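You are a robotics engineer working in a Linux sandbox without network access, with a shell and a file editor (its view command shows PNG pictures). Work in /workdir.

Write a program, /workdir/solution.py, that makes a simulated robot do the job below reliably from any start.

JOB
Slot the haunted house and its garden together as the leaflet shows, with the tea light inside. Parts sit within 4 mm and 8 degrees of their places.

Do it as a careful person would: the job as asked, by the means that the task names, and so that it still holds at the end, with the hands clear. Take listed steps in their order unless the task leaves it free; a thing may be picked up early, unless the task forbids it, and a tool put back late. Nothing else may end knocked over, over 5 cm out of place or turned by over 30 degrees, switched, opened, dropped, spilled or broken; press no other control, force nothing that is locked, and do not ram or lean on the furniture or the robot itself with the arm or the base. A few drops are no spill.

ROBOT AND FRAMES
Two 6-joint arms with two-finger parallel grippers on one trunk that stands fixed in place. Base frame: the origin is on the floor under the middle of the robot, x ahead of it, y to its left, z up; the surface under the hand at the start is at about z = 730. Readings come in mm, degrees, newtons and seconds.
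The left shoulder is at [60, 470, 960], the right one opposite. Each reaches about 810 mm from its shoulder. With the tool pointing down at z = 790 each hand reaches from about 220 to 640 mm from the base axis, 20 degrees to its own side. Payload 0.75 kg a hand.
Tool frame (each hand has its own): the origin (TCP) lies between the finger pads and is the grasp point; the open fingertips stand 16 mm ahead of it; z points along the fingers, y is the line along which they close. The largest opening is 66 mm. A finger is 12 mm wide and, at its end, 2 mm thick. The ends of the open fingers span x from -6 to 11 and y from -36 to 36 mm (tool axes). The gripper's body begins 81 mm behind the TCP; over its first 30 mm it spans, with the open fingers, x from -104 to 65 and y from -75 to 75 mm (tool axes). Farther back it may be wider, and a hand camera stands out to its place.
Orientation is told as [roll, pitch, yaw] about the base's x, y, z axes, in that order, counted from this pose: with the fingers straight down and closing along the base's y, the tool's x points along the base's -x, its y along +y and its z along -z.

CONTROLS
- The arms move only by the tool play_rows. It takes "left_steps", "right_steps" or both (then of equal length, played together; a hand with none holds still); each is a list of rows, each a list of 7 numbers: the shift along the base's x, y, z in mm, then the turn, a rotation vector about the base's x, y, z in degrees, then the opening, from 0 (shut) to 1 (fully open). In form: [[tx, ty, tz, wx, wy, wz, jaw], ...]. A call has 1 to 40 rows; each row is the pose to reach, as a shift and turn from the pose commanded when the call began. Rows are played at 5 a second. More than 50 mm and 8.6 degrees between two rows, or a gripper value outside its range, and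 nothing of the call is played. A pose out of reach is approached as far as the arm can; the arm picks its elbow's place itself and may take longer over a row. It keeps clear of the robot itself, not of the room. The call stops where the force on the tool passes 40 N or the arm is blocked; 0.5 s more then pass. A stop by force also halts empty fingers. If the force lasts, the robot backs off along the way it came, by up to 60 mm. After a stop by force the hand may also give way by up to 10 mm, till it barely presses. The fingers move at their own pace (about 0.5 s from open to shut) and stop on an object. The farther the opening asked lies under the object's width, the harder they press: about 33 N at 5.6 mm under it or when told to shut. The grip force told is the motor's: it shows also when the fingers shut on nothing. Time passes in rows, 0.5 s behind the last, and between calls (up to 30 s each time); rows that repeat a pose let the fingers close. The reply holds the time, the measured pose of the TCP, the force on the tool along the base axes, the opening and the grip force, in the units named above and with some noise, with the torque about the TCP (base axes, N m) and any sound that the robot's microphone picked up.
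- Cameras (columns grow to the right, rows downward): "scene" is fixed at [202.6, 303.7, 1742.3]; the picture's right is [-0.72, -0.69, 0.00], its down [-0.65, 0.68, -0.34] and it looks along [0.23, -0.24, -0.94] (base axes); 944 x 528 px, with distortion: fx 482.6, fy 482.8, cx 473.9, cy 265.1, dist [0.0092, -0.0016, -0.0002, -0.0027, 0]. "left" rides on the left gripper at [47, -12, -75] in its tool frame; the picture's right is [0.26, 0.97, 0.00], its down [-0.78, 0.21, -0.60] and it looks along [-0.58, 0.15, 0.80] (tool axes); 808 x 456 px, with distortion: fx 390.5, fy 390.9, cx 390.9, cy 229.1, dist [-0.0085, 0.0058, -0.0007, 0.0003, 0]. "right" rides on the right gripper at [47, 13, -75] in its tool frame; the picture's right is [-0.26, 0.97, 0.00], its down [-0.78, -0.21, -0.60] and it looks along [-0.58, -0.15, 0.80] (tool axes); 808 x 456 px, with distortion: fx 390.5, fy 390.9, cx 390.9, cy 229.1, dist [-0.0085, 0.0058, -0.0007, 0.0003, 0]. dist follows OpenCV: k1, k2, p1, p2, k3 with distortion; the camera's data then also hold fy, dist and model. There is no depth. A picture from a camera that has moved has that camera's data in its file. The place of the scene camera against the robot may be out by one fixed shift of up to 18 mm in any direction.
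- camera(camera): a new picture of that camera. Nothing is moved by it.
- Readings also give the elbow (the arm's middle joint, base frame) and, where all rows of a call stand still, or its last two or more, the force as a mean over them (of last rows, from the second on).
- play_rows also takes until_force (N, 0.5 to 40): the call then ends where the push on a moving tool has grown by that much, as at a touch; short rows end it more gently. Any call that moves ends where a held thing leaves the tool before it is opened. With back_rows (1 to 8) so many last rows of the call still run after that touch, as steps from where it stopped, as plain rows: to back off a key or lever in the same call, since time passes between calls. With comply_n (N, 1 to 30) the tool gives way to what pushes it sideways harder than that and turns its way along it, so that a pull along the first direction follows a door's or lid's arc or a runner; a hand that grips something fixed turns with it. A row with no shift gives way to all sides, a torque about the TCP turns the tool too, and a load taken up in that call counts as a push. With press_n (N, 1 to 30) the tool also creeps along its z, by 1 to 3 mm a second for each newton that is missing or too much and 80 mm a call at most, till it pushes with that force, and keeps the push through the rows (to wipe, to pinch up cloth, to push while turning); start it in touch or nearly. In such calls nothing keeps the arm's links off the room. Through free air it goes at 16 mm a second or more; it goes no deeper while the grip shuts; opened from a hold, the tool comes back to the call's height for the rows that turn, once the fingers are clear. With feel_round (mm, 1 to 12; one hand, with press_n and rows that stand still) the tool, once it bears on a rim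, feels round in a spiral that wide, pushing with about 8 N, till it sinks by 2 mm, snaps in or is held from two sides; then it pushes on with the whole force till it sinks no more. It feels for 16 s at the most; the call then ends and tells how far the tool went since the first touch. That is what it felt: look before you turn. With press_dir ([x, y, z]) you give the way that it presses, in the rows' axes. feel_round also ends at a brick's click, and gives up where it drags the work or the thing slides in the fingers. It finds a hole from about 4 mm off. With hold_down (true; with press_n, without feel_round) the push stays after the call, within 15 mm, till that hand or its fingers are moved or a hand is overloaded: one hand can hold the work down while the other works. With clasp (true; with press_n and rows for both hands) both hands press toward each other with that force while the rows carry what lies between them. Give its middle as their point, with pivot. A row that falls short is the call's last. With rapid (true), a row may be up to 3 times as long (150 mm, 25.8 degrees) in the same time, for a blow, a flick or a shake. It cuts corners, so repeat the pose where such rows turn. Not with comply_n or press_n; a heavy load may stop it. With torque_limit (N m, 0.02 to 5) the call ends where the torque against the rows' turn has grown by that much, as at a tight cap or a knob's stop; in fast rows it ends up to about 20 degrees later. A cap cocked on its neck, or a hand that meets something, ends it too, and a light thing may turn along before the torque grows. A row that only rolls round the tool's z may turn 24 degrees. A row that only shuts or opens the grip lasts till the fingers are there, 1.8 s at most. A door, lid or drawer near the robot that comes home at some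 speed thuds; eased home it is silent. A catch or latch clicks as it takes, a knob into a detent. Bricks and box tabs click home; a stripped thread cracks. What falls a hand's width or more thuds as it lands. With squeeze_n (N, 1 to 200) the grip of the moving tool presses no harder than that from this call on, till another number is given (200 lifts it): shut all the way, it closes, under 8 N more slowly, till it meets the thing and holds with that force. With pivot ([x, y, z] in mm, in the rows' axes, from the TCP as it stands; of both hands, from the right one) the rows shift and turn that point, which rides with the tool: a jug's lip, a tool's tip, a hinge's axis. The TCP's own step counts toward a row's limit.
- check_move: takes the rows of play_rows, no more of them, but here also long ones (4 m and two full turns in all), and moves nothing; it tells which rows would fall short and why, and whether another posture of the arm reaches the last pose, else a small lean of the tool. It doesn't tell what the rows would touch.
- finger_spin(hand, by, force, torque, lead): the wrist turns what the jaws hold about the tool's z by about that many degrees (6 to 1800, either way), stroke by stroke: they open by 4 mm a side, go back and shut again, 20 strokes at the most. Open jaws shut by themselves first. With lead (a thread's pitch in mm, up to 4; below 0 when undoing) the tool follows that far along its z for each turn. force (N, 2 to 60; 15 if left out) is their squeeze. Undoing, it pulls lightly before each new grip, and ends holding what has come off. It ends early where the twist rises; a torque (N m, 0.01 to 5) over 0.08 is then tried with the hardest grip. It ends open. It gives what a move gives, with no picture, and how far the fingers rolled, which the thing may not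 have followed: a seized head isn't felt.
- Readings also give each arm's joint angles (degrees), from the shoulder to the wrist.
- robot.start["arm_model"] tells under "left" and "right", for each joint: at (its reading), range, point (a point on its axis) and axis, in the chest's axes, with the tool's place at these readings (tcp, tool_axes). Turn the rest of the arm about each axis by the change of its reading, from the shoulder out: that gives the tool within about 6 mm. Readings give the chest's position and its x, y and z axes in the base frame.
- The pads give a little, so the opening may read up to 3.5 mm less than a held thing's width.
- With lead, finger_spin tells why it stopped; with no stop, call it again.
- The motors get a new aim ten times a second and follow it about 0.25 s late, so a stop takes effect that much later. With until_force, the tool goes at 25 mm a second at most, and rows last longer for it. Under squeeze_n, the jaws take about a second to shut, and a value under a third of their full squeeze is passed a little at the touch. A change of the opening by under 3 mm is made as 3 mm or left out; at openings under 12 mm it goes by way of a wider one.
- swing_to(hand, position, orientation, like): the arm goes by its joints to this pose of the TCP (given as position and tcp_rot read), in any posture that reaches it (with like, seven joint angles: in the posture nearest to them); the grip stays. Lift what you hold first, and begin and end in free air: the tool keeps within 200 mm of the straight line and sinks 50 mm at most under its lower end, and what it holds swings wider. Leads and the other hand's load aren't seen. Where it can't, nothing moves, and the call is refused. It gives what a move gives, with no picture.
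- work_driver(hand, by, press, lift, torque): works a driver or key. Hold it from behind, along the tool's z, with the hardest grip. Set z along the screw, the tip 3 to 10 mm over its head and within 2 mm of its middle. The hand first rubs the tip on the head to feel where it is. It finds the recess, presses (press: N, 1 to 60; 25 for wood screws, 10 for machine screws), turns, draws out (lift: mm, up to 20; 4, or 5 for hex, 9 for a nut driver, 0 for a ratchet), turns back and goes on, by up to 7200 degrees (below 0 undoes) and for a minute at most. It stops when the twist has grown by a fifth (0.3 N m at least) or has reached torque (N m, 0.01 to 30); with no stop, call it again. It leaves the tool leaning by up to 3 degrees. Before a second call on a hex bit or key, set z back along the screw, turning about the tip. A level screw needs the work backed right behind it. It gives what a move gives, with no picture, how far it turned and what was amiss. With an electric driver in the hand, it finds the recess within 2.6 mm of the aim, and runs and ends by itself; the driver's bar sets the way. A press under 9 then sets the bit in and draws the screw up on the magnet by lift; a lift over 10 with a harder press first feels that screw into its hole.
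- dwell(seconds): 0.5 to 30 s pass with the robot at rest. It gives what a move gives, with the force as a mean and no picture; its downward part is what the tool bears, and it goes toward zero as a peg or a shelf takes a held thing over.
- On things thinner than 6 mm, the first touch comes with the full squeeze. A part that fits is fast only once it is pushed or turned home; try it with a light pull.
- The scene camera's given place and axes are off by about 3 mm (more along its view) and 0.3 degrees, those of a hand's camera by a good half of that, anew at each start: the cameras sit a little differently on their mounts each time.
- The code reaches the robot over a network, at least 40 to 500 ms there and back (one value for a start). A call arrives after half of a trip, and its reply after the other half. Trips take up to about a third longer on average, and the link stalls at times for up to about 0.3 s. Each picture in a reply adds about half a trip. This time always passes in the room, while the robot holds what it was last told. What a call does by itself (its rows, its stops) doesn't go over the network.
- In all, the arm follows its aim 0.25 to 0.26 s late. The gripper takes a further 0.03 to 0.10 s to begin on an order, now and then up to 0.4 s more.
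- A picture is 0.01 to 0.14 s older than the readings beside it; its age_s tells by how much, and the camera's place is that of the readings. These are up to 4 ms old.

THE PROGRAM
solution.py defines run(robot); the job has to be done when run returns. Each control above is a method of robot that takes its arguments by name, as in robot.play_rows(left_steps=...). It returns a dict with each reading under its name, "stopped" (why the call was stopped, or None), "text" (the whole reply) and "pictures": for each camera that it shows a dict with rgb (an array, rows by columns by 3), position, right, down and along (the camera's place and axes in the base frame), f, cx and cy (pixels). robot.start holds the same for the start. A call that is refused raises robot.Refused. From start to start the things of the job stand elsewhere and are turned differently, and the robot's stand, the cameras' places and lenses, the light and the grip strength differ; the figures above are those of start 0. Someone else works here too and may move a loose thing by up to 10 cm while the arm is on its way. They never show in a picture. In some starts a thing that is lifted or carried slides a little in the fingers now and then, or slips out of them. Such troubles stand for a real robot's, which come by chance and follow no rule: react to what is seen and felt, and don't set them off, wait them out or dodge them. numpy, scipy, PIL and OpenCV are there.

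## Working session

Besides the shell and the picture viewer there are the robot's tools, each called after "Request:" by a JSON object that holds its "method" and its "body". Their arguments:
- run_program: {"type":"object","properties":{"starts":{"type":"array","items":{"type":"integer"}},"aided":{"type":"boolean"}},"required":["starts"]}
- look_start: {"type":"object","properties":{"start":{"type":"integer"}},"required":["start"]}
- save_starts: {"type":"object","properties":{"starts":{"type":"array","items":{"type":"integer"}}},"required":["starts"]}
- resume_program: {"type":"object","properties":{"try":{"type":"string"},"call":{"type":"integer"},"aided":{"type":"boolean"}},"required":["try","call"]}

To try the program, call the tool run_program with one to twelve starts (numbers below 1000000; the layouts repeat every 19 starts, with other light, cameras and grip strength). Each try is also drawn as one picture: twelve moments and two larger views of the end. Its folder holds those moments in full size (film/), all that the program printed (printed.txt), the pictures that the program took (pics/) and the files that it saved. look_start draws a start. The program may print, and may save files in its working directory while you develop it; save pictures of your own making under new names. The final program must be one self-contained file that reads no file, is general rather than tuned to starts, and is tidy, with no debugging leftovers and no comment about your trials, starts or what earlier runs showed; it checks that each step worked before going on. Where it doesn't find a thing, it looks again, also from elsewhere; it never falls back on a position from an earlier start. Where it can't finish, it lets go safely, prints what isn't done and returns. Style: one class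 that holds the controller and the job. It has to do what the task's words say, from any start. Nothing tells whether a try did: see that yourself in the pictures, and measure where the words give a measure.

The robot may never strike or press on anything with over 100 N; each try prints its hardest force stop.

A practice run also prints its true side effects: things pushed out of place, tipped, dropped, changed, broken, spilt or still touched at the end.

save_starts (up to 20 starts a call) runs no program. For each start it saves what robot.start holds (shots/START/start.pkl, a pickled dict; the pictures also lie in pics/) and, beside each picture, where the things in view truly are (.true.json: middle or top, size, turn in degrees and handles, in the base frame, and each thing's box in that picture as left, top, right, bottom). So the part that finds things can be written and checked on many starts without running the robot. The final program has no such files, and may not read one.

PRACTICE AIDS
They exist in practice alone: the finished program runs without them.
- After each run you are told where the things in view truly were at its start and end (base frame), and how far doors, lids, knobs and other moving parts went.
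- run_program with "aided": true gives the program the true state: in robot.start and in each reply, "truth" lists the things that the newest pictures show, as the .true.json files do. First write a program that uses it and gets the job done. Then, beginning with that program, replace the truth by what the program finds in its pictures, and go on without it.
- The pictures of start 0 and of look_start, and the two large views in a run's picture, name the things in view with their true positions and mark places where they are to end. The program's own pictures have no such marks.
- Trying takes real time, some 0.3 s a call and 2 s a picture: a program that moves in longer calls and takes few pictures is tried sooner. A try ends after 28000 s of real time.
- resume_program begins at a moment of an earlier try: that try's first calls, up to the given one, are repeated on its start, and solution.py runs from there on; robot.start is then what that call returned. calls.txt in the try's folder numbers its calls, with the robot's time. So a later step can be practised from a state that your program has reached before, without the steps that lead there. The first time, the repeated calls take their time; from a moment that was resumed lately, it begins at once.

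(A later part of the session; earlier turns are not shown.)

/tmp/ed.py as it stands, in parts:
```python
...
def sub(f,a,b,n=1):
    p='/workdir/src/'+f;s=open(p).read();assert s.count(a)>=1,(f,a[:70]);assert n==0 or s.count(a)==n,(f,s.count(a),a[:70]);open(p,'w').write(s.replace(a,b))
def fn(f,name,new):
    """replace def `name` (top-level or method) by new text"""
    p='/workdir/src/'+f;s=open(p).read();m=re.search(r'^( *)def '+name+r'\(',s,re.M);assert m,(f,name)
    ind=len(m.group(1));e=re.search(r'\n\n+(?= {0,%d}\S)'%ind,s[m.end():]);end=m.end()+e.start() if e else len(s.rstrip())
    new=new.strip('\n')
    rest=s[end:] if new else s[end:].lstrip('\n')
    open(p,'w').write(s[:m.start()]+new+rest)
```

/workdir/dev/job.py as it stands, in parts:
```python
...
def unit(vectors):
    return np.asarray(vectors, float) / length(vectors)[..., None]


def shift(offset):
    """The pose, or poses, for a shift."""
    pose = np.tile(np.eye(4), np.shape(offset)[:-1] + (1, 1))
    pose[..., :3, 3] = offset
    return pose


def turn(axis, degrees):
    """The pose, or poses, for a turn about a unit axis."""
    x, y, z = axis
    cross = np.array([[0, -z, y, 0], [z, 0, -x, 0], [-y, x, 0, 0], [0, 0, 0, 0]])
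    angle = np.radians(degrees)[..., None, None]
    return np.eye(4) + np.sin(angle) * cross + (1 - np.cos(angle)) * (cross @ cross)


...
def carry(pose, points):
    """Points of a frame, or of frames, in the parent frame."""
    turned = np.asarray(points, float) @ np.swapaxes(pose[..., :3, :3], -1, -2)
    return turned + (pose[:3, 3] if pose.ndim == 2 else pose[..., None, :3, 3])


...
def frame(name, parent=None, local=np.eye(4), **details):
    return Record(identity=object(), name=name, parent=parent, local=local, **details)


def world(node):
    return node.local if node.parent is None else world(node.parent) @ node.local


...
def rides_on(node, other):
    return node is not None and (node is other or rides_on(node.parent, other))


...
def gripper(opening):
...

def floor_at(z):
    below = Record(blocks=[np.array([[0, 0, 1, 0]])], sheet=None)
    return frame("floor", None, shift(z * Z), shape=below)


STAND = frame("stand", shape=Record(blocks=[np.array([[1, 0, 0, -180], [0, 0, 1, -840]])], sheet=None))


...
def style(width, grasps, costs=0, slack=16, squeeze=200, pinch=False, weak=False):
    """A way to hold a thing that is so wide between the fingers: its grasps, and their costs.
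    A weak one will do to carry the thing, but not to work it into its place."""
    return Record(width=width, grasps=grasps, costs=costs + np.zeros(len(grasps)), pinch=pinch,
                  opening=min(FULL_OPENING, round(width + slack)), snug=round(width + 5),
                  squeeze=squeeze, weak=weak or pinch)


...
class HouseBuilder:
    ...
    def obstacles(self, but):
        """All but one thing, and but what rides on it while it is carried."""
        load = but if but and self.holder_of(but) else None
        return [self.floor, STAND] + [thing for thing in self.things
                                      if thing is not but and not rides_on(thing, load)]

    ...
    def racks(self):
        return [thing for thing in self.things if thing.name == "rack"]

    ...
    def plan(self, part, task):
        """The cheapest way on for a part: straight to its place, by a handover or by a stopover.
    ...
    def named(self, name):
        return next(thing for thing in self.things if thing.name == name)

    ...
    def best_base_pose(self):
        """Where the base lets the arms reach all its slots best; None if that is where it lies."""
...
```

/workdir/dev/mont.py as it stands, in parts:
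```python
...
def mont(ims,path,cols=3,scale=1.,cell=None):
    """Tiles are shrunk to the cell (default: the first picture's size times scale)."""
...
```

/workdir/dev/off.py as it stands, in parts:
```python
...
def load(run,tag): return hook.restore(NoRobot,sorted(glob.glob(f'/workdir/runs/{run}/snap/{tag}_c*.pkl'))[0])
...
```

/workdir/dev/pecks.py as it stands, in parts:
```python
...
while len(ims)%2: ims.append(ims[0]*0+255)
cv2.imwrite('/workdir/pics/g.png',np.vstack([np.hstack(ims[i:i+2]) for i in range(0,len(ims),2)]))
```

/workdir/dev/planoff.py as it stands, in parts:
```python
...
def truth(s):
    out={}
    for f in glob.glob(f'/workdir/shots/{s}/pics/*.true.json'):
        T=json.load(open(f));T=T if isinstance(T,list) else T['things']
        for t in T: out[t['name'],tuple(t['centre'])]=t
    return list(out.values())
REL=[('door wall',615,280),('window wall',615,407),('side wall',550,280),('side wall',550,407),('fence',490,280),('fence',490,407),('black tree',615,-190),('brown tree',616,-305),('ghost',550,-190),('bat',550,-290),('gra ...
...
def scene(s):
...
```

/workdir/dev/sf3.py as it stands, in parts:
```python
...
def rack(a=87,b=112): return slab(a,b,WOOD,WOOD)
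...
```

```bash
cd /workdir; sed -n 300,600p src/h_job.py
```

```text
            lead = between(inverse(rim) @ world(arm.held), aim @ shift(10 * Z), np.arange(1, 7) / 6)
            landing = self.carry_through(arm, rim, np.vstack([lead, aim @ descent]))
            if landing[2] < -2.2 or self.carry_through(arm, rim, aim @ sway)[2] < -2.2:
                return True
            wanted = self.random.normal(0, min(1, (count + attempt) / 4), 3)
            arm.aim = np.clip(arm.aim + 0.7 * (wanted - landing) * (1, 1, 0), -5, 5)
        return False

    def route(self, part, task, rises):
        """The poses of a part at some heights on its way in, in the frame of its goal. It follows
        the lean of its guide."""
        goal, lean = self.like_turn(part, self.goal_of(task)), np.zeros(6)
        if task.guide:
            mouth = self.like_turn(part, world(self.named(task.guide)) @ turn(Z, 90))
            lean = np.clip(step_of(inverse(goal) @ mouth), -GUIDE_PLAY, GUIDE_PLAY)
        hug = world(self.base)[:3, :3] @ task.hug @ goal[:3, :3]
        return (between(np.eye(4), moved(lean), np.clip(rises / 40, 0, 1))
                @ shift(np.outer(rises, Z) + np.outer(np.clip((50 - rises) / 20, 0, 1), hug)))

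    def wiggle(self, arm, goal, task, radius):
        """Eases a stuck part off, and presses it on again while it circles."""
        rise, ease = (inverse(goal) @ world(arm.held))[2, 3], min(3, task.depth / 4)
        stages = [(0, 0), (-ease, 0), (-ease, radius / 2), (4, radius), (4, radius), (4, 0)]
        sinks, sways = staged(stages, (0, 3, 6, 16, 31, 36)).T
        circling = turn(Z, 30 * np.arange(len(sways)))[:, :3, 0] * sways[:, None]
        self.carry_through(arm, goal, shift(circling) @ self.route(arm.held, task, rise - sinks))

    def work_down(self, arm, goal, task):
        """Lowers the held part in short stretches for as long as it sinks. On the long way down a
        guide, each stretch corrects the arm's aim for the next."""
        rise = end = (inverse(goal) @ world(arm.held))[2, 3]
        while -2 < end > rise - 7:
            end = max(rise - 11, -3)
            poses = self.route(arm.held, task, np.linspace(rise - 1, end, 11))
            miss = self.carry_through(arm, goal, shift(arm.aim) @ poses) - poses[-1, :3, 3]
            rise = poses[-1, 2, 3] + miss[2]
            if task.guide:
                arm.aim = np.clip(arm.aim - 0.35 * miss * (1, 1, 0), -2, 2)
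        arm.aim = 0 * Z

    def true_up(self, arm, task):
        """Slides the roof along its ridge, by itself or by the part in its chimney."""
        aim, ridge = shift(0.5 * Z) @ world(arm.hand), world(self.base)[:3, 1]
        end = world(arm.held)[:3, 3] @ ridge - self.slide_of(task)
        for _ in range(5):
            miss = world(arm.held)[:3, 3] @ ridge - end
            if abs(miss) < 0.5:
                return
            aim = shift(-miss * ridge) @ aim
            self.glide(arm, aim, 1, True)

    def press_on(self, arm, task, twist, attempt):
        """Takes a held part as far into its place as it will go."""
        part = arm.held
        goal = self.like_turn(part, self.goal_of(task) @ (twist if part.kind.toe else np.eye(4)))
        if self.has_entered(part, task):
            if attempt:
                self.wiggle(arm, goal, task, min(1.5 + attempt, 4.5) * (0.6 if task.slides else 1))
        elif part.kind.toe:
            rim = self.goal_of(task) @ twist @ shift(task.depth * Z)
            if not (self.peck(arm, rim, attempt, 2 if task.slides else 5) if is_card(part)
                    else self.nest(arm, rim, attempt)):
                return
        else:
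            rises = np.r_[np.arange(self.offset_from(part, goal)[2] - task.depth, 0, 6), 8, 8, 6, 4]
            self.carry_through(arm, goal, self.route(part, task, task.depth + rises))
        self.work_down(arm, goal, task)

    def seat(self, arm, task):
        """Brings a held part over its place and works it home, while the other hand watches."""
        part, home, grasp, arm.aim = arm.held, False, inverse(self.in_hand(arm)), 0 * Z
        twist = self.holds(part, self.goal_of(task), self.as_held(arm), task)[arm.side].twists[0]
        if not self.has_entered(part, task):
            hover = shift((task.depth + HOVER) * Z) @ self.goal_of(task) @ twist
            self.travel(arm, joints_for(arm.side, hover @ grasp))
        self.aim_at(arm.other, part, [self.anchor_of(part, task)])
        self.watch(arm, task)
        for attempt in range(7):
            before = self.offset_from(part, self.goal_of(task))[2]
            if home:
                self.true_up(arm, task)
            else:
                self.press_on(arm, task, twist, attempt)
            self.glide(arm, world(arm.hand), touching=True)
            self.watch(arm, task)
            rise = self.offset_from(part, self.goal_of(task))[2]
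            home = (self.has_entered(part, task)
                    and rise < (4 if home else 2.2 if abs(rise - before) < 0.8 else 1.2))
            if home and abs(self.slide_of(task)) < (1.6 if attempt < 3 else 2.5):
                arm.midlines += [arm.grip.local[1, 3]] * is_card(part)
                return
            swivel = length(step_of(grasp @ self.in_hand(arm))[3:])
            if swivel > 20 and not self.has_entered(part, task):
                break
        raise RuntimeError(f"the {part.name} doesn't go home")

    def stand_down(self, arm, task):
        """Stands a held solid on a level top, to wait there."""
        part, spot = arm.held, self.goal_of(task)
        spot = spot @ self.holds(part, spot, self.as_held(arm), task)[arm.side].twists[0]
        self.travel(arm, joints_for(arm.side, shift(HOVER * Z) @ spot @ inverse(self.in_hand(arm))))
        self.find_in_hand(arm)
        self.carry_through(arm, spot, shift(np.outer(np.linspace(HOVER, -5, 12), Z)))
        self.release(arm, None)

    def release(self, arm, support):
        """Lets a part go on a support, which rights itself if the hand had pushed it askew."""
        part = arm.held
        attach(part, support)
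        part.play = SLOTTED_PLAY if support else LOOSE_PLAY
        openings = (arm.style.opening, (arm.style.opening + arm.style.snug) // 2)
        roomy = [opening for opening in openings
                 if crowding(world(arm.hand)[None], LIFT, opening, self.obstacles(part))[0] < 1.5]
        self.let_go(arm, max(roomy + [arm.style.snug]))
        if support and self.is_set(support):
            support.local = at(*support.local[:3, 3], heading(support.local[:2, 0]))
        if not self.measure([self.look(arm.other)], [part]):
            self.keep_track(part)

    def make_room(self, part, task, cost):
        """Slides a rack if that makes a part in it or behind it much easier to fetch."""
        rack = min(self.racks(), key=lambda rack: length((world(part) - rack.local)[:3, 3]))
        if (min(start.costs.min() for start in self.starts(part)) > 5 + 5 * lies_flat(part)
                and any(thing.parent is rack and not lies_flat(thing) for thing in self.things)):
            pose = self.best_rack_pose(rack, part, task, cost)
            if pose is not None:
                self.drag(rack, pose)
                return True
        return False

    def advance(self, part, task):
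        """Does the next thing that brings a part nearer to its place."""
        plan, holder = self.plan(part, task), self.holder_of(part)
        if not holder and self.make_room(part, task, plan.cost):
            return
        if not np.isfinite(plan.cost):
            if not holder:
                self.place_base()
            raise RuntimeError(f"no grasp takes the {part.name} to its place")
        arm, style = plan.start.arm, plan.start.style
        if not holder:
            board, grasp = part.parent, style.grasps[plan.index]
            self.grip(arm, part, style, plan.start.twists[plan.index] @ grasp)
            self.carry_off(arm, part, grasp)
            if not (plan.way == "straight" and self.has_entered(part, task)):
                self.lift(arm, None if style.pinch else board)
        self.tries[plan.way] += 1
        if plan.way == "handover":
            self.hand_over(arm, plan.posture, plan.take)
        elif plan.task.depth:
            self.seat(arm, plan.task)
            self.release(arm, self.named(plan.task.on))
        else:
            self.stand_down(arm, plan.task)

    def recover(self, task):
        """After a mishap: draws the hands clear, and sees what they still hold."""
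        for arm in self.arms:
            part = arm.held
            if part and not self.holds_on(arm):
                loosen(part)
                low = carry(part.local, part.shape.cloud)[:, 2].min()
                arm.held, part.local = None, shift((self.mat + 2 - low) * Z) @ part.local
            if not arm.held:
                self.let_go(arm, max(arm.opening, min(FULL_OPENING, round(arm.width) + 16)))
        for arm in filter(lambda arm: arm.held, self.arms):
            low = carry(world(arm.held), arm.held.shape.cloud)[:, 2].min()
            rise = np.clip(self.goal_of(task)[2, 3] + task.depth + LIFT - low, 1, task.depth + LIFT)
            self.glide(arm, shift(rise * Z) @ world(arm.hand), 3, True)
            self.take_command(arm)
            self.find_in_hand(arm)
            self.keep_track(self.named(task.guide or task.on))

    def persist(self, action, task):
        """Repeats an action till it tells that it is done, and recovers from mishaps on the way.
        It gives up if the part that the task builds on has left its place."""
        shaken, earlier = False, TASK_OF.get(task.guide or task.on)
        for _ in range(12):
            try:
                if shaken:
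                    self.recover(task)
                shaken = False
                if earlier and not self.has_entered(self.named(earlier.name), earlier):
                    break
                if action():
                    return
            except Exception as mishap:
                print(f"At the {task.name}: {mishap}.")
                shaken = True
        raise RuntimeError(f"the {task.name} doesn't get to its place")

    def set_part(self, task):
        taken = [part for number, part in self.set_parts.items() if number != task.number]
        part = max((thing for thing in self.things
                    if thing.name == task.name and not any(thing is other for other in taken)),
                   key=lambda thing: abs(world(thing)[1, 3]))

        def is_home():
            return not self.holder_of(part) and self.sits_in_place(part, task)

        def go_on():
            if not self.holder_of(part):
                self.keep_track(part)
            if not is_home():
                self.advance(part, task)
            return is_home()

        self.persist(go_on, task)
        attach(part, self.named(task.on))
        self.set_parts[task.number] = part

    def place_base(self):
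        """Slides the base to where the arms reach its slots well, and again if it fell short."""
        for _ in range(3):
            pose = self.best_base_pose()
            if pose is None:
                break
            self.drag(self.base, pose)
        return True

    def check_work(self):
        """Looks the set parts over from both sides, and strikes off those that have shifted. The
        walls can't have while the roof is on them."""
        views = []
        for arm in self.arms:
            self.aim_at(arm, self.base)
            views.append(self.look(arm))
            self.park(arm)
        self.find_drift(views, self.named("roof"))
        for task in (task for task in LEAFLET[:0:-1] if task.number in self.set_parts):
            part = self.set_parts[task.number]
            seen = (self.measure(views, [part], search=0) and self.sits_in_place(part, task)
                    or self.inspect(part))
            if not (seen and self.sits_in_place(part, task)):
                del self.set_parts[task.number]
            if seen and task.name == "roof" and self.has_entered(part, task):
                break
        return True

    def get_ready(self):
        if not self.things:
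            for arm in self.arms:
                self.take_command(arm)
            self.find_base()
        if self.mat is None:
            self.calibrate()
        self.survey()
        return True

    def assemble(self):
        """Goes through the leaflet's open steps and checks the work, in up to three rounds."""
        for _ in range(3):
            try:
                for task in LEAFLET:
                    if task.number not in self.set_parts:
                        if len(self.set_parts) == 1:
                            self.persist(self.place_base, task)
                        self.set_part(task)
            except RuntimeError as mishap:
                print(f"Looking the work over: {mishap}.")
                for arm in filter(lambda arm: arm.held, self.arms):
                    self.put_down(arm)
            self.persist(self.check_work, LEAFLET[-1])
            if len(self.set_parts) == len(LEAFLET):
                return

    def put_down(self, arm):
        """Lays a held part on the mat, where there is room."""
        part, hand, obstacles = arm.held, world(arm.hand), self.obstacles(arm.held)
        low = min(carry(world(part), part.shape.cloud)[:, 2].min(), hand[2, 3] - FINGERTIP)
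        steps = grid(range(280, 520, 20), range(-400, 401, 20), [self.mat + LIFT])
        steps -= (*hand[:2, 3], low)
        room = gaps_between(part.shape, shift(steps - LIFT * Z) @ world(part), obstacles[1:], 100)
        joints = joints_for(arm.side, shift(steps[np.argsort(length(steps) / 20 - room)]) @ hand)
        joints = joints[joint_room(joints) > 0]
        self.travel(arm, *joints[self.clearance(arm, joints, obstacles) > LIFT - 8][:5])
        self.glide(arm, shift((1 - LIFT) * Z) @ world(arm.hand), 3, True)
        loosen(part)
        self.let_go(arm, arm.style.opening)

    def run(self):
        try:
            self.persist(self.get_ready, LEAFLET[0])
            self.assemble()
        except RuntimeError as mishap:
            print(f"Stopping: {mishap}.")
        for arm in self.arms:
            try:
                if arm.held:
                    self.put_down(arm)
                self.park(arm)
            except Exception as mishap:
                print(f"The {arm.side} hand isn't clear: {mishap}.")
        undone = [task.name for task in LEAFLET if task.number not in self.set_parts]
        print("Not done: " + ", ".join(undone) + "." if undone else "All parts are in their places.")


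def run(robot):
    HouseBuilder(robot).run()
```

```bash
cd /workdir; cat dev/planoff.py; cat dev/ed.py; cat dev/drive.py; cat dev/off.py; cat dev/sum.sh dev/tr.sh
```

```text
import sys; sys.path.insert(0,'/workdir/dev')
from off import *
import json,time
def truth(s):
    out={}
    for f in glob.glob(f'/workdir/shots/{s}/pics/*.true.json'):
        T=json.load(open(f));T=T if isinstance(T,list) else T['things']
        for t in T: out[t['name'],tuple(t['centre'])]=t
    return list(out.values())
REL=[('door wall',615,280),('window wall',615,407),('side wall',550,280),('side wall',550,407),('fence',490,280),('fence',490,407),('black tree',615,-190),('brown tree',616,-305),('ghost',550,-190),('bat',550,-290),('gravestone',490,-170),('gravestone',490,-240),('pumpkin',490,-315)]
KNOWN={(9,'cap'):(676,-308,-16),(12,'cap'):(667,-211,9),(16,'cap'):(680,-218,16),(17,'cap'):(706,-401,46),(18,'cap'):(695,-465,15),(15,'tower'):(669,-348,-29),(15,'cap'):(453,-441,-9),(9,'tower'):(364,-405,17),(12,'tower'):(313,-271,-41),(16,'tower'):(354,-322,48),(17,'tower'):(385,-371,-48),(5,'cap'):(333,-331,-10),(6,'cap'):(290,-450,20)}
def scene(s):
    class R: start=pickle.load(open(f'/workdir/shots/{s}/start.pkl','rb'));Refused=Exception
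    b=HouseBuilder(R);T=truth(s);g={t['name']:t for t in T};b.mat=739;b.floor.local=shift(739*Z)
    ref=[n for n in('door wall','window wall','black tree') if n in g][0];r=[x for x in REL if x[0]==ref][0]
    B=shift((*g[ref]['centre'][:2],0))@turn(Z,g[ref]['yaw']+90)@shift((-r[1],-r[2],0))
    b.base.local=shift((*g['garden base']['centre'][:2],751))@turn(Z,g['garden base']['yaw']);b.things=[b.base,frame('leaflet',None,B@shift((660,44,739)),shape=leaflet())]
    racks=[frame('rack',None,B@shift((553,y,751)),shape=slab(82.5,120.5,WOOD,GRAIN),play=BOARD_PLAY) for y in(344,-256)];b.things+=racks
    for n,x,y in REL:
        p=b.new_thing(n);p.local=B@shift((x,y,741 if n in('side wall','brown tree') else 751))@turn(Z,90);attach(p,racks[y<0]);b.things.append(p)
    for n,d in(('tea light',(316,29)),('roof',(354,316)),('tower',(364,-446)),('cap',(352,-341))):
        p=b.new_thing(n)
        if n in g:
            t=g[n];p.local=shift((*t['centre'][:2],t['foot_top_z'][0] if n!='roof' else 739))@turn(Z,t['yaw'])
            if t['tilt']>45: p.local=p.local@shift((-57,0,18))@turn(Y,90)
        else: p.local=B@shift((*d,749 if n=='cap' else 735))@turn(Z,s*20)
        if (s,n) in KNOWN: k=KNOWN[s,n];p.local=shift((k[0],k[1],749 if n=='cap' else 739))@turn(Z,k[2])
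        b.things.append(p)
    for a in b.arms: b.locate(a,shift((330,-340*MIRROR[a.side],1040))@TOOL_DOWN)
    for t in b.things: t.home=t.local
    return b
if __name__=='__main__':
  hook.log=lambda *a:None
  for s in map(int,sys.argv[1:]):
    b=scene(s);out=[];t0=time.time();done=[]
    for task in LEAFLET:
        part=max([t for t in b.things if t.name==task.name and t not in done],key=lambda t:abs(world(t)[1,3]));done.append(part)
        if task.name=='window wall':
            t1=time.time();p=b.best_base_pose();p=b.base.local if p is None else p;out.append('[%s t%.0f]'%(np.r_[(p-b.base.local)[:2,3],step_of(inverse(b.base.local)@p)[5]].round().astype(int),time.time()-t1));b.base.local=p
        o=b.plan(part,task)
        if o.cost>9:
            pk=min(h.costs.min() for h in b.starts(part))
            if pk>5:
                r=min((t for t in b.things if t.name=='rack'),key=lambda t:length(world(t)[:3,3]-world(part)[:3,3]));p=b.best_rack_pose(r,part,task,o.cost)
                if p is not None: out.append('{%.0f %s}'%(o.cost,np.r_[(p-r.local)[:2,3],step_of(inverse(r.local)@p)[5]].round().astype(int)));r.local=p;o=b.plan(part,task)
        if np.isfinite(o.cost): out.append('%s:%s%s%.0f'%(task.name[:3],o.start.arm.side[0],dict(straight='',handover='H',stopover='S')[o.way],o.cost))
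        else:
            k=part.kind.styles[0];out.append('%s:XX(p%s,g%s)'%(task.name[:3],*[[int(np.isfinite(h.costs).sum()) for h in H.values()] for H in(b.holds(part,world(part),k),b.holds(part,b.goal_of(task),k,task))]))
        part.parent=b.named(task.on);part.local=task.place
    print(s,' '.join(out).replace(', ','/'),'t%.0f'%(time.time()-t0),flush=True)
import re,sys
def sub(f,a,b,n=1):
    p='/workdir/src/'+f;s=open(p).read();assert s.count(a)>=1,(f,a[:70]);assert n==0 or s.count(a)==n,(f,s.count(a),a[:70]);open(p,'w').write(s.replace(a,b))
def fn(f,name,new):
    """replace def `name` (top-level or method) by new text"""
    p='/workdir/src/'+f;s=open(p).read();m=re.search(r'^( *)def '+name+r'\(',s,re.M);assert m,(f,name)
    ind=len(m.group(1));e=re.search(r'\n\n+(?= {0,%d}\S)'%ind,s[m.end():]);end=m.end()+e.start() if e else len(s.rstrip())
    new=new.strip('\n')
    rest=s[end:] if new else s[end:].lstrip('\n')
    open(p,'w').write(s[:m.start()]+new+rest)
import hook,job as J,time,json,traceback
def run(robot):
    C=json.load(open('/workdir/dev/conf.json'));hook.KEEP=C.get('keep',False);hook.MAXFAIL=C.get('maxfail',4);hook.DROP=C.get('drop',0)
    if C.get('exp'):
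        import importlib;importlib.import_module(C['exp'][0]).install(*C['exp'][1:])
    try:
        if C.get('resume'):
            b=hook.restore(robot,'/workdir/runs/'+C['resume'])
            for a in b.arms: a.angles=[0]*7
            if 'left_position' in robot.start: b.note(robot.start)
            b.get_ready=lambda:True
        else: b=J.HouseBuilder(hook.Tap(robot))
        b.run()
    except hook.Enough as e: print('FAIL',e)
    hook.snapshot(b,'end')
    print(len(b.set_parts),'set',hook.STATE['clock'],'cpu',round(time.process_time()))
import sys,pickle,glob,os; sys.path.insert(0,'/workdir/dev')
import hook,job as J,numpy as np,cv2
from job import *
from dbg import draw;from mont import mont
hook.LOG=sys.stdout
class NoRobot: start=None;Refused=Exception
def load(run,tag): return hook.restore(NoRobot,sorted(glob.glob(f'/workdir/runs/{run}/snap/{tag}_c*.pkl'))[0])
def view(run,n):
    d,T=pickle.load(open(f'/workdir/runs/{run}/view%03d.pkl'%n,'rb'));v=Record(**d);v.rgb=v.rgb.astype(np.float32);v.tones=tone(v.rgb);v.T=T;return v
import json
def pview(b,run,name):
    arm=b.arms['right' in name];p=json.load(open(f'/workdir/runs/{run}/pics/{name}.json'));p['rgb']=cv2.imread(f'/workdir/runs/{run}/pics/{name}.png')[...,::-1].copy()
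    class R:
        def camera(s,camera): return dict(pictures={camera:p})
    b.robot=R();return b.look(arm)
#!/bin/bash
# sum.sh NNN : mishaps per run
for d in /workdir/runs/$1_*; do echo "== $(basename $d) $(tail -1 $d/trace.txt | cut -c1-7) $(grep -c '> nest' $d/trace.txt)n $(grep -c ' BAD ' $d/trace.txt)bad $(grep -c '> hand_over' $d/trace.txt)h"; sed 's/  */ /g' $d/trace.txt | grep -a ' ! \|!BUG\|ODD\|SEEK\|GAVEUP\|NOPATH\|UNREACH\|REFUSED' | cut -c1-${W:-130} | head -${N:-8}; done
#!/bin/bash
# tr.sh RUN from-pattern [to-pattern] : condensed trace
sed 's/  */ /g;s/\[ /[/g;s/ \]/]/g;s/^ [0-9]* //' /workdir/runs/$1/trace.txt | sed -n "/$2/,${3:+/}${3:-\$}${3:+/}p" | grep -v "${HIDE:- f [lr] \|> aim_at\|> inspect\|> let_go\|> grip\|> park\|> work_down\|^ File\| OFF \| grip [lr]}" | cut -c1-${W:-170}
```

```bash
cd /workdir; cp -r src src_034; python3 - <<'E'
import sys; sys.path.insert(0,'/workdir/dev')
from ed import *
sub('e_space.py','''def floor_at(z):
    below = Record(blocks=[np.array([[0, 0, 1, 0]])], sheet=None)
    return frame("floor", None, shift(z * Z), shape=below)


STAND = frame("stand", shape=Record(blocks=[np.array([[1, 0, 0, -180], [0, 0, 1, -840]])], sheet=None))
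''','''def zone(name, *blocks):
    """Room to keep out of. Each of its blocks is given by the planes that bound it."""
    return frame(name, shape=Record(blocks=[np.array(block) for block in blocks], sheet=None))


def floor_at(z):
    return zone("floor", [(*Z, -z)])


def clutter_beside(rack):
    """The bench beyond a rack's outer end, where other people's things stand."""
    x, y, z = rack.home[:3, 3]
    return zone("clutter", *([(0, -np.sign(y), 0, abs(y) + out), (*-X, x - 80), (*Z, -z - height)]
                             for out, height in ((150, 60), (300, 130))))


STAND = zone("stand", [(*X, -180), (*Z, -840)])
''')
sub('f_job.py','''        return [self.floor, STAND] + [thing for thing in self.things
                                      if thing is not but and not rides_on(thing, load)]''','''        return [self.floor, STAND, *map(clutter_beside, self.racks())] + [
            thing for thing in self.things if thing is not but and not rides_on(thing, load)]''')
E
grep -n "floor" dev/*.py | head; sed -i 's/b.floor.local=shift(739\*Z)/b.floor=floor_at(739)/; s/racks=\[frame(/racks=[frame(/' dev/planoff.py; grep -n "def frame" -A8 src/a_geom.py; cp dev/job.py /tmp/job_old.py; python3 dev/build.py; (python3 dev/planoff.py 0 1 2 3 4 5 6 7 8 9 > /tmp/p1.txt 2>&1 &  python3 dev/planoff.py 10 11 12 13 14 15 16 17 18 > /tmp/p2.txt 2>&1; wait); cat /tmp/p1.txt /tmp/p2.txt
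```

```text
dev/exp1.py:24:    b.floor=floor_at(860)
dev/job.py:892:def floor_at(z):
dev/job.py:894:    return frame("floor", None, shift(z * Z), shape=below)
dev/job.py:1168:        self.base, self.floor, self.mat = self.new_thing("base"), floor_at(TABLE_HEIGHT + 150), None
dev/job.py:1269:        return [self.floor, STAND] + [thing for thing in self.things
dev/job.py:1677:                self.floor = floor_at(self.mat)
dev/job.py:1692:        obstacles = [floor_at(ground)] + [thing for thing in self.obstacles(part)[1:]
dev/job.py:1862:            costs += 2 * crowding(hands, task.depth + HOVER, usual.snug, built + [floor_at(-SLAB)])
dev/planoff.py:14:    b=HouseBuilder(R);T=truth(s);g={t['name']:t for t in T};b.mat=739;b.floor.local=shift(739*Z)
dev/plot.py:6:    st=10**np.floor(np.log10((y1-y0)/2));st*=(1 if (y1-y0)/st<8 else 2)
106:def frame(name, parent=None, local=np.eye(4), **details):
107-    return Record(identity=object(), name=name, parent=parent, local=local, **details)
108-
109-
110-def world(node):
111-    return node.local if node.parent is None else world(node.parent) @ node.local
112-
113-
114-def root_of(node):
0 tea:r13 [[-36 -21 -12] t8] win:l1 doo:l2 sid:l4 sid:l5 roo:l0 bat:r8 tow:r1 cap:r3 bla:rS20 bro:rH12 gra:r11 gra:r9 pum:r8 gho:r2 fen:l3 fen:lH16 t44
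1 tea:l6 [[0 0 0] t7] win:l1 doo:l1 sid:l5 sid:l8 roo:l0 bat:r6 tow:rH9 cap:rS12 bla:r1 bro:r2 gra:r2 gra:r0 pum:rH21 gho:rH12 fen:l1 fen:l2 t37
2 tea:r11 [[-36 -21  12] t6] {10 [ 0 21 15]} win:l5 doo:l4 sid:XX(p[970/0],g[0/25]) sid:lH21 roo:l5 bat:r3 tow:r3 cap:r6 bla:r2 bro:r3 gra:r2 gra:r0 pum:r10 gho:r6 fen:l2 fen:lH13 t28
3 tea:l8 [[-36  21   0] t7] win:l2 doo:l2 sid:l5 sid:l7 roo:l0 bat:r10 tow:rH9 cap:rS12 bla:r4 bro:r4 gra:r3 gra:r0 pum:rH18 gho:rH13 fen:l1 fen:l2 t37
4 tea:l10 [[-36 -21  12] t6] win:l1 doo:l1 sid:l5 sid:lH19 roo:l1 bat:r2 tow:r3 cap:r6 bla:r1 bro:r2 gra:r2 gra:r0 pum:r10 gho:r6 fen:l1 fen:l4 t22
5 tea:r8 [[-42   0  12] t6] win:l2 doo:l2 sid:l7 sid:lH19 roo:l3 bat:r2 tow:rH8 cap:r5 bla:r1 bro:r2 gra:r2 gra:r0 pum:r9 gho:r6 fen:l1 fen:l9 t25
6 tea:r6 [[-36 -21  24] t8] win:l3 doo:l3 sid:lH42 sid:lH19 roo:l4 bat:r1 tow:r1 cap:r3 bla:r1 bro:r4 gra:r2 gra:r0 pum:r8 gho:r4 fen:l2 fen:lH13 t35
7 tea:r6 [[-42   0   0] t7] win:l1 doo:l2 sid:lH25 sid:l5 roo:l1 bat:r1 tow:r0 cap:r2 bla:rH11 bro:r7 gra:rH15 gra:rH15 pum:r10 gho:r1 fen:lH14 fen:l3 t33
8 tea:r8 [[-36  21   0] t8] win:l3 doo:l2 sid:l10 sid:l5 roo:l0 bat:r2 tow:r3 cap:r5 bla:r3 bro:r3 gra:r5 gra:r2 pum:rS32 gho:rH18 fen:l2 fen:l1 t25
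9 tea:r6 [[-36  21   0] t9] win:l4 doo:l2 sid:lH30 sid:l7 roo:l1 bat:r2 tow:r1 {21 [-36  21   0]} cap:r5 bla:r1 bro:r2 gra:r4 gra:r2 pum:rS36 gho:rH19 fen:l3 fen:l1 t54
10 tea:l11 [[-36  21   0] t7] {12 [-10  18  15]} win:l3 doo:l3 sid:l5 sid:l17 roo:l0 bat:rH16 tow:rH9 cap:rS12 {11 [-42   0   0]} bla:r4 bro:r4 gra:r3 gra:r1 pum:rH18 gho:rH13 fen:l1 fen:l3 t42
11 tea:r10 [[-36 -21  12] t7] {32 [21 36 15]} win:lH15 {18 [-57 -15   0]} doo:l6 sid:XX(p[944/0],g[0/67]) sid:lH20 roo:l9 bat:r4 tow:r2 cap:r4 {14 [-36 -21   0]} bla:r2 bro:r5 gra:r2 gra:r0 pum:r9 gho:r6 fen:l3 fen:lH13 t36
12 tea:l8 [[-36  21   0] t10] win:l2 doo:l2 sid:l5 sid:l6 roo:l0 bat:r9 tow:rH9 cap:rS22 bla:r2 bro:r3 gra:r2 gra:r0 pum:rH18 gho:rH12 fen:l1 fen:l2 t54
13 tea:r7 [[-42   0  12] t6] win:l5 doo:l6 sid:XX(p[1015/0],g[0/135]) sid:lH20 roo:r2 bat:r2 tow:r1 cap:r3 bla:r1 bro:r3 gra:r2 gra:r0 pum:r9 gho:r6 fen:l2 fen:lH13 t27
14 tea:l8 [[-36  21   0] t6] win:l2 doo:l2 sid:l5 sid:l7 roo:l0 bat:r10 tow:rH9 cap:rS12 bla:r3 bro:r3 gra:r3 gra:r0 pum:rH18 gho:rH13 fen:l1 fen:l2 t39
15 tea:l18 [[-36  21   0] t7] win:l2 doo:l2 sid:l5 sid:l6 roo:l0 bat:r11 tow:rH12 cap:XX(p[0/0],g[78/0]) bla:r3 bro:r3 gra:r3 gra:r0 pum:rH18 gho:rH13 fen:l1 fen:l2 t66
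16 tea:l12 [[-36  21 -12] t8] win:l3 doo:l2 sid:l5 sid:l7 roo:l0 bat:r7 tow:rH10 {40 [-42   0   0]} cap:rS19 bla:r1 bro:r3 gra:r2 gra:r0 pum:rH21 gho:rH12 fen:l1 fen:l2 t61
17 tea:r7 [[-42   0  12] t12] win:l5 doo:l6 sid:XX(p[1015/0],g[0/135]) sid:lH20 roo:r4 bat:r2 tow:r1 {17 [-42   0   0]} cap:r6 bla:r0 bro:r2 gra:r2 gra:r0 pum:r9 gho:r6 fen:l2 fen:lH13 t50
18 tea:r7 [[-42   0  12] t9] win:l5 doo:l5 sid:lH57 sid:lH20 roo:l4 bat:r1 tow:r1 cap:r5 bla:r1 bro:r3 gra:r2 gra:r0 pum:r9 gho:r6 fen:l2 fen:lH13 t36
```

```bash
cd /workdir; cat > /tmp/z.py <<'E'
import sys; sys.path.insert(0,'/workdir/dev')
from planoff import *
hook.log=lambda *a:None
orig=J.clutter_beside
for s in map(int,sys.argv[1:]):
  for mode in (0,1):
    J.clutter_beside=(lambda r:J.zone('c',[(0,0,1,0)])) if mode==0 else orig
    b=scene(s);done=[]
    for task in LEAFLET[:5]:
        part=max([t for t in b.things if t.name==task.name and t not in done],key=lambda t:abs(world(t)[1,3]));done.append(part)
        if task.name=='window wall':
            p=b.best_base_pose();b.base.local=b.base.local if p is None else p
        if task.number>=3:
            o=b.plan(part,task)
            if np.isfinite(o.cost):
                st=o.start;h=world(part)@st.twists[o.index]@st.style.grasps[o.index]
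                P=carry(h,gripper(st.style.opening).cloud);r=b.racks()[0].home[:3,3]
                Q=P-r;Q=Q[(Q[:,1]>150)&(Q[:,2]<70)]
                print(s,mode,task.number,o.way,round(o.cost,1),'dir',h[:3,2].round(2),'tcp',(h[:3,3]-r).round(),'inzone',(Q.min(0).round(),Q.max(0).round()) if len(Q) else None,flush=True)
            else: print(s,mode,task.number,'XX')
        part.parent=b.named(task.on);part.local=task.place
E
(python3 /tmp/z.py 7 13 2 6 > /tmp/p1.txt 2>&1 & python3 /tmp/z.py 11 18 9 5 > /tmp/p2.txt 2>&1; wait); cat /tmp/p1.txt /tmp/p2.txt
```

```text
7 0 3 handover 18.3 dir [-0.   -0.91 -0.42] tcp [ -3. 100.  31.] inzone (array([-79., 150.,   1.]), array([ 73., 257.,  70.]))
7 0 4 straight 4.9 dir [-0.   -0.17 -0.98] tcp [ -3. -74.  54.] inzone None
7 1 3 handover 24.7 dir [ 0.    0.71 -0.71] tcp [-3. 11. 20.] inzone None
7 1 4 straight 4.9 dir [-0.   -0.17 -0.98] tcp [ -3. -74.  54.] inzone None
13 0 3 handover 19.2 dir [-0.   -0.77 -0.64] tcp [ -3. 106.  34.] inzone (array([-79., 150.,   1.]), array([ 73., 302.,  70.]))
13 0 4 handover 19.8 dir [-0.   -0.91 -0.42] tcp [ -3. -27.  45.] inzone None
13 1 3 XX
13 1 4 handover 19.8 dir [-0.   -0.91 -0.42] tcp [ -3. -27.  45.] inzone None
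2 0 3 handover 28.9 dir [-0.02 -0.71 -0.71] tcp [  1. 106.  34.] inzone (array([-32., 150.,  16.]), array([ 38., 301.,  70.]))
2 0 4 handover 21.2 dir [-0.02 -0.71 -0.71] tcp [ -4. -21.  34.] inzone (array([-21., 150.,  29.]), array([ 26., 175.,  70.]))
2 1 3 XX
2 1 4 handover 22.2 dir [-0.03 -0.91 -0.42] tcp [ -4. -27.  45.] inzone None
6 0 3 handover 19.0 dir [ 0.02 -0.91 -0.42] tcp [ -5. 100.  31.] inzone (array([-83., 150.,   1.]), array([ 70., 258.,  70.]))
6 0 4 handover 19.2 dir [ 0.02 -0.91 -0.42] tcp [ -3. -27.  45.] inzone None
6 1 3 handover 42.1 dir [ 0.03  0.5  -0.87] tcp [-5. 18. 23.] inzone None
6 1 4 handover 19.2 dir [ 0.02 -0.91 -0.42] tcp [ -3. -27.  45.] inzone None
11 0 3 handover 22.8 dir [-0.   -0.71 -0.71] tcp [ -3. 106.  34.] inzone (array([-38., 150.,  16.]), array([ 32., 301.,  70.]))
11 0 4 handover 22.2 dir [-0.   -0.71 -0.71] tcp [ -3. -21.  34.] inzone (array([-26., 150.,  29.]), array([ 20., 174.,  70.]))
11 1 3 XX
11 1 4 handover 23.7 dir [-0.   -0.91 -0.42] tcp [ -3. -27.  49.] inzone None
18 0 3 handover 19.2 dir [-0.02 -0.91 -0.42] tcp [ -1. 100.  31.] inzone (array([-76., 150.,   1.]), array([ 77., 258.,  70.]))
18 0 4 handover 19.7 dir [-0.02 -0.91 -0.42] tcp [ -3. -27.  45.] inzone None
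18 1 3 handover 57.1 dir [ 0.05  0.5  -0.87] tcp [-4. 18. 23.] inzone None
18 1 4 handover 19.7 dir [-0.02 -0.91 -0.42] tcp [ -3. -27.  45.] inzone None
9 0 3 handover 19.7 dir [-0.   -0.77 -0.64] tcp [ -3. 106.  34.] inzone (array([-79., 150.,   1.]), array([ 73., 302.,  70.]))
9 0 4 straight 6.7 dir [-0.   -0.26 -0.97] tcp [ -3. -78.  54.] inzone None
9 1 3 handover 29.7 dir [ 0.03  0.71 -0.71] tcp [-5. 11. 34.] inzone None
9 1 4 straight 6.7 dir [-0.   -0.26 -0.97] tcp [ -3. -78.  54.] inzone None
5 0 3 straight 6.6 dir [ 0.    0.26 -0.97] tcp [-3. 77. 49.] inzone None
5 0 4 handover 19.2 dir [-0.   -0.91 -0.42] tcp [ -3. -27.  45.] inzone None
5 1 3 straight 6.6 dir [ 0.    0.26 -0.97] tcp [-3. 77. 49.] inzone None
5 1 4 handover 19.2 dir [-0.   -0.91 -0.42] tcp [ -3. -27.  45.] inzone None
```

```bash
cd /workdir; sed -n '/^def gripper/,/^def [a-z]/p' src/c_shapes.py; cat > /tmp/bl.py <<'E'
import sys; sys.path.insert(0,'/workdir/dev')
from planoff import *
for s in range(19):
    T=truth(s);g={t['name']:t for t in T}
    ref=[n for n in('door wall','window wall','black tree') if n in g][0];r=[x for x in REL if x[0]==ref][0]
    B=shift((*g[ref]['centre'][:2],0))@turn(Z,g[ref]['yaw']+90)@shift((-r[1],-r[2],0))
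    R=B@shift((553,344,751))
    print(s,R[:2,3].round(),round(g[ref]['yaw']+90,1),[(t['name'],(np.array(t['centre'])-R[:3,3]).round().tolist(),t.get('size')) for t in T if not any(k in t['name'] for k in('wall','fence','tree','ghost','bat','grave','pump','base','tea','roof','tower','cap'))])
E
python3 /tmp/bl.py; grep -a -h "ball\|twine" runs/034_start121/printed.txt | head -3
```

```text
def gripper(opening):
    sections = [(16, -4, 9, 2), (0, -8, 12, 8), (-22, -18, 19, 17), (-36, -25, 25, 22),
                (-50, -30, 28, 24), (-78, -25, 22, 26)]
    finger = np.array([(x, opening / 2 + y, z) for z, low, high, thick in sections
                       for x in (low, high) for y in (0, thick)])
    fingers = [piece * (1, sign, 1) for piece in (finger[:8], finger[4:]) for sign in (1, -1)]
    rail, camera = box((-25, -76, -102), (21, 76, -78)), box((35, -24, -96), (65, 24, -70))
    bracket = [box((-126, -23, -150), (-80, 23, -100)), box((-80, -16, -150), (-30, 16, -115))]
    wrist = [box((-32, -26, -150), (32, 26, -100)), box((-32, -36, -232), (32, 36, -150))]
    return bulk([*fingers, rail, camera, *bracket, *wrist], (3, 3, 4, 4, 5, 8, 10, 12, 12, 16))


FOREARM_BULK = bulk([box((-38, -42, -40), (38, 42, FOREARM))], (25,))


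0 [553. 344.] 0.0 []
1 [498. 341.] 0.0 []
2 [585. 244.] -2.0 []
3 [553. 344.] 0.0 []
4 [497. 295.] 2.0 []
5 [521. 245.] 0.0 []
6 [532. 194.] 1.0 []
7 [523. 294.] 0.0 []
8 [553. 344.] 0.0 []
9 [553. 294.] 0.0 []
10 [597. 341.] -1.0 []
11 [603. 194.] 0.0 []
12 [559. 343.] -3.0 []
13 [553. 194.] 0.0 []
14 [555. 345.] -1.0 []
15 [553. 348.] -1.0 []
16 [553. 344.] 0.0 []
17 [553. 194.] 0.0 []
18 [547. 190.] -1.0 []
```

```bash
cd /workdir; cat > /tmp/bl.py <<'E'
import sys; sys.path.insert(0,'/workdir/dev')
from planoff import *
ims=[]
for s in range(19):
    T=truth(s);g={t['name']:t for t in T}
    ref=[n for n in('door wall','window wall','black tree') if n in g][0];r=[x for x in REL if x[0]==ref][0]
    B=shift((*g[ref]['centre'][:2],0))@turn(Z,g[ref]['yaw']+90)@shift((-r[1],-r[2],0))
    R=B@shift((553,344,751))
    f=glob.glob(f'/workdir/shots/{s}/pics/*scene.json')[0];p=json.load(open(f));im=cv2.imread(f.replace('.json','.png'))
    u,v=np.meshgrid(np.arange(400,40,-1.),np.arange(200,-160,-1.))
    P=np.stack([v,u,0*u+17],-1)+R[:3,3]
    C=(P-p['position'])@np.array([p['right'],p['down'],p['along']]).T
    uv=(C[...,:2]/C[...,2:]*p['f']+(p['cx'],p['cy'])).astype(np.float32)
    w=cv2.remap(im,uv[...,0],uv[...,1],cv2.INTER_CUBIC)
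    for o in(120,150,200,250,300): cv2.line(w,(400-o,0),(400-o,12),(0,255,0),1)
    for x in(-80,0,80): cv2.line(w,(0,200-x),(12,200-x),(0,255,0),1)
    cv2.drawMarker(w,(200,200),(0,0,255),cv2.MARKER_CROSS,10)
    cv2.putText(w,str(s),(300,340),0,.8,(255,255,255),2);ims.append(w)
mont(ims,'/workdir/pics/g.png',5)
E
python3 /tmp/bl.py
```

```text
(no output)
```

View /workdir/pics/g.png

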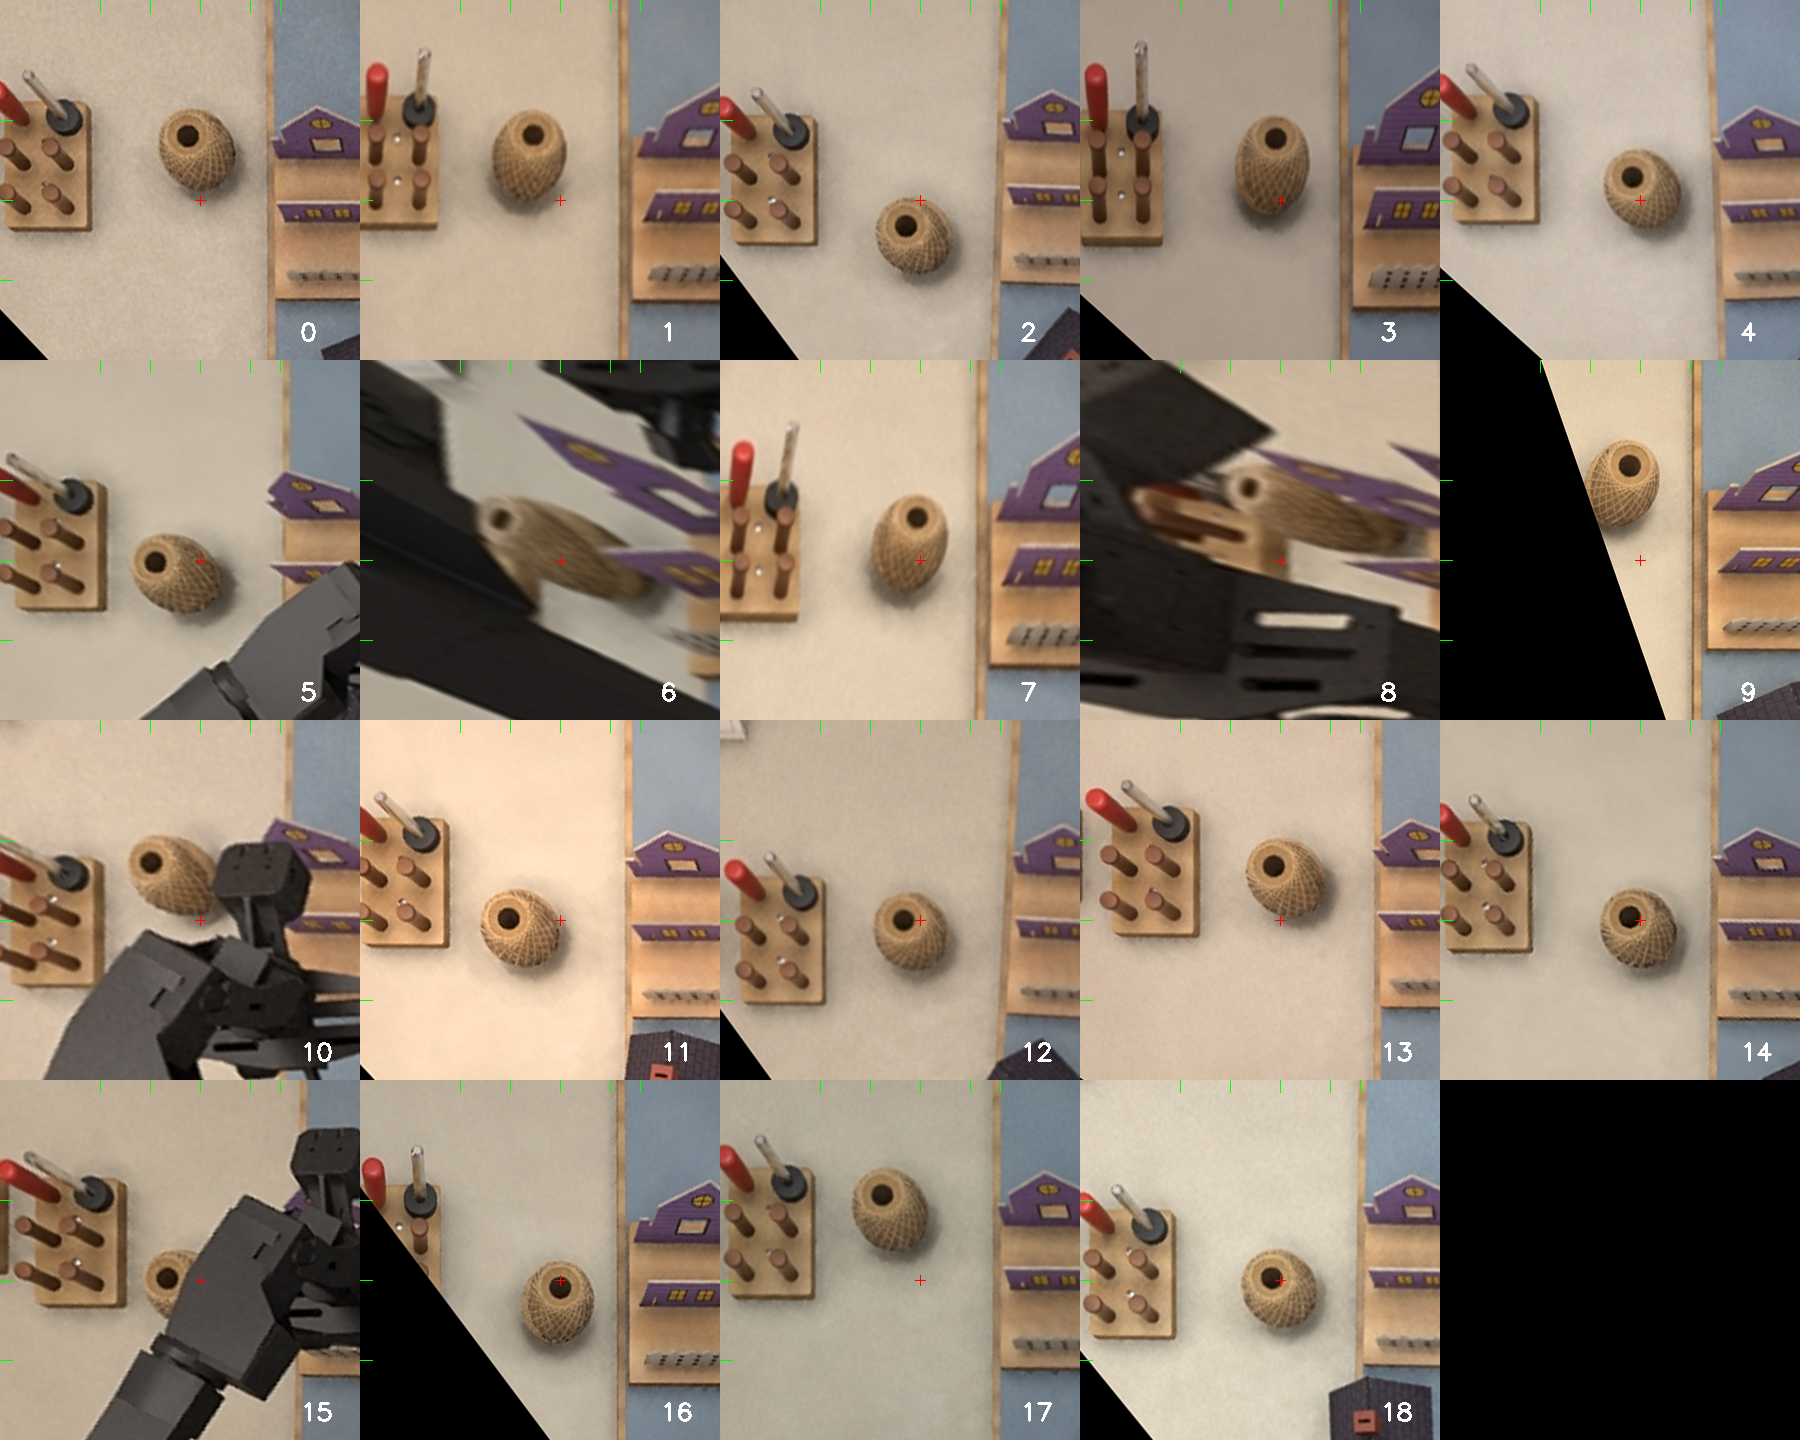

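```bash
cd /workdir; python3 - <<'E'
import sys; sys.path.insert(0,'/workdir/dev')
from ed import *
fn('e_space.py','clutter_beside','''
def clutter_beside(rack):
    """The bench beyond a rack's outer end, where other people's things stand: low ones near by,
    taller ones farther out."""
    side = np.sign(rack.home[1, 3])
    inward, front = -side * Y, (*-X, -70)
    found = zone("clutter", [(*inward, 160), (*unit(inward + Z), 90), front, (*Z, -52)],
                 [(*inward, 305), front, (*Z, -80)], [(*inward, 305), (*-X, 60), (*Z, -130)])
    found.local = shift(rack.home[:3, 3])
    return found
''')
E
python3 dev/build.py; sed -i 's/for mode in (0,1)/for mode in (1,)/' /tmp/z.py; (python3 /tmp/z.py 7 13 2 6 17 > /tmp/p1.txt 2>&1 & python3 /tmp/z.py 11 18 9 5 > /tmp/p2.txt 2>&1; wait); cat /tmp/p1.txt /tmp/p2.txt
```

```text
7 1 3 handover 24.7 dir [ 0.    0.71 -0.71] tcp [-3. 11. 20.] inzone None
7 1 4 straight 4.9 dir [-0.   -0.17 -0.98] tcp [ -3. -74.  54.] inzone None
13 1 3 handover 34.0 dir [-0.   -0.71 -0.71] tcp [ -3. 111.  52.] inzone (array([-37., 150.,  56.]), array([ 31., 220.,  70.]))
13 1 4 handover 19.8 dir [-0.   -0.91 -0.42] tcp [ -3. -27.  45.] inzone None
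2 1 3 XX
2 1 4 handover 22.2 dir [-0.03 -0.91 -0.42] tcp [ -4. -27.  45.] inzone None
6 1 3 handover 33.6 dir [ 0.01 -0.71 -0.71] tcp [ -5. 111.  52.] inzone (array([-39., 150.,  56.]), array([ 28., 220.,  70.]))
6 1 4 handover 19.2 dir [ 0.02 -0.91 -0.42] tcp [ -3. -27.  45.] inzone None
17 1 3 handover 34.0 dir [-0.   -0.71 -0.71] tcp [ -3. 111.  52.] inzone (array([-37., 150.,  56.]), array([ 31., 220.,  70.]))
17 1 4 handover 19.8 dir [-0.   -0.91 -0.42] tcp [ -3. -27.  45.] inzone None
11 1 3 handover 35.9 dir [-0.   -0.71 -0.71] tcp [ -3. 111.  52.] inzone (array([-37., 150.,  56.]), array([ 31., 220.,  70.]))
11 1 4 handover 23.7 dir [-0.   -0.91 -0.42] tcp [ -3. -27.  49.] inzone None
18 1 3 handover 33.8 dir [-0.01 -0.71 -0.71] tcp [ -1. 111.  52.] inzone (array([-34., 150.,  56.]), array([ 33., 220.,  70.]))
18 1 4 handover 19.7 dir [-0.02 -0.91 -0.42] tcp [ -3. -27.  45.] inzone None
9 1 3 handover 29.7 dir [ 0.03  0.71 -0.71] tcp [-5. 11. 34.] inzone None
9 1 4 straight 6.7 dir [-0.   -0.26 -0.97] tcp [ -3. -78.  54.] inzone None
5 1 3 straight 6.6 dir [ 0.    0.26 -0.97] tcp [-3. 77. 49.] inzone None
5 1 4 handover 19.2 dir [-0.   -0.91 -0.42] tcp [ -3. -27.  45.] inzone None
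```

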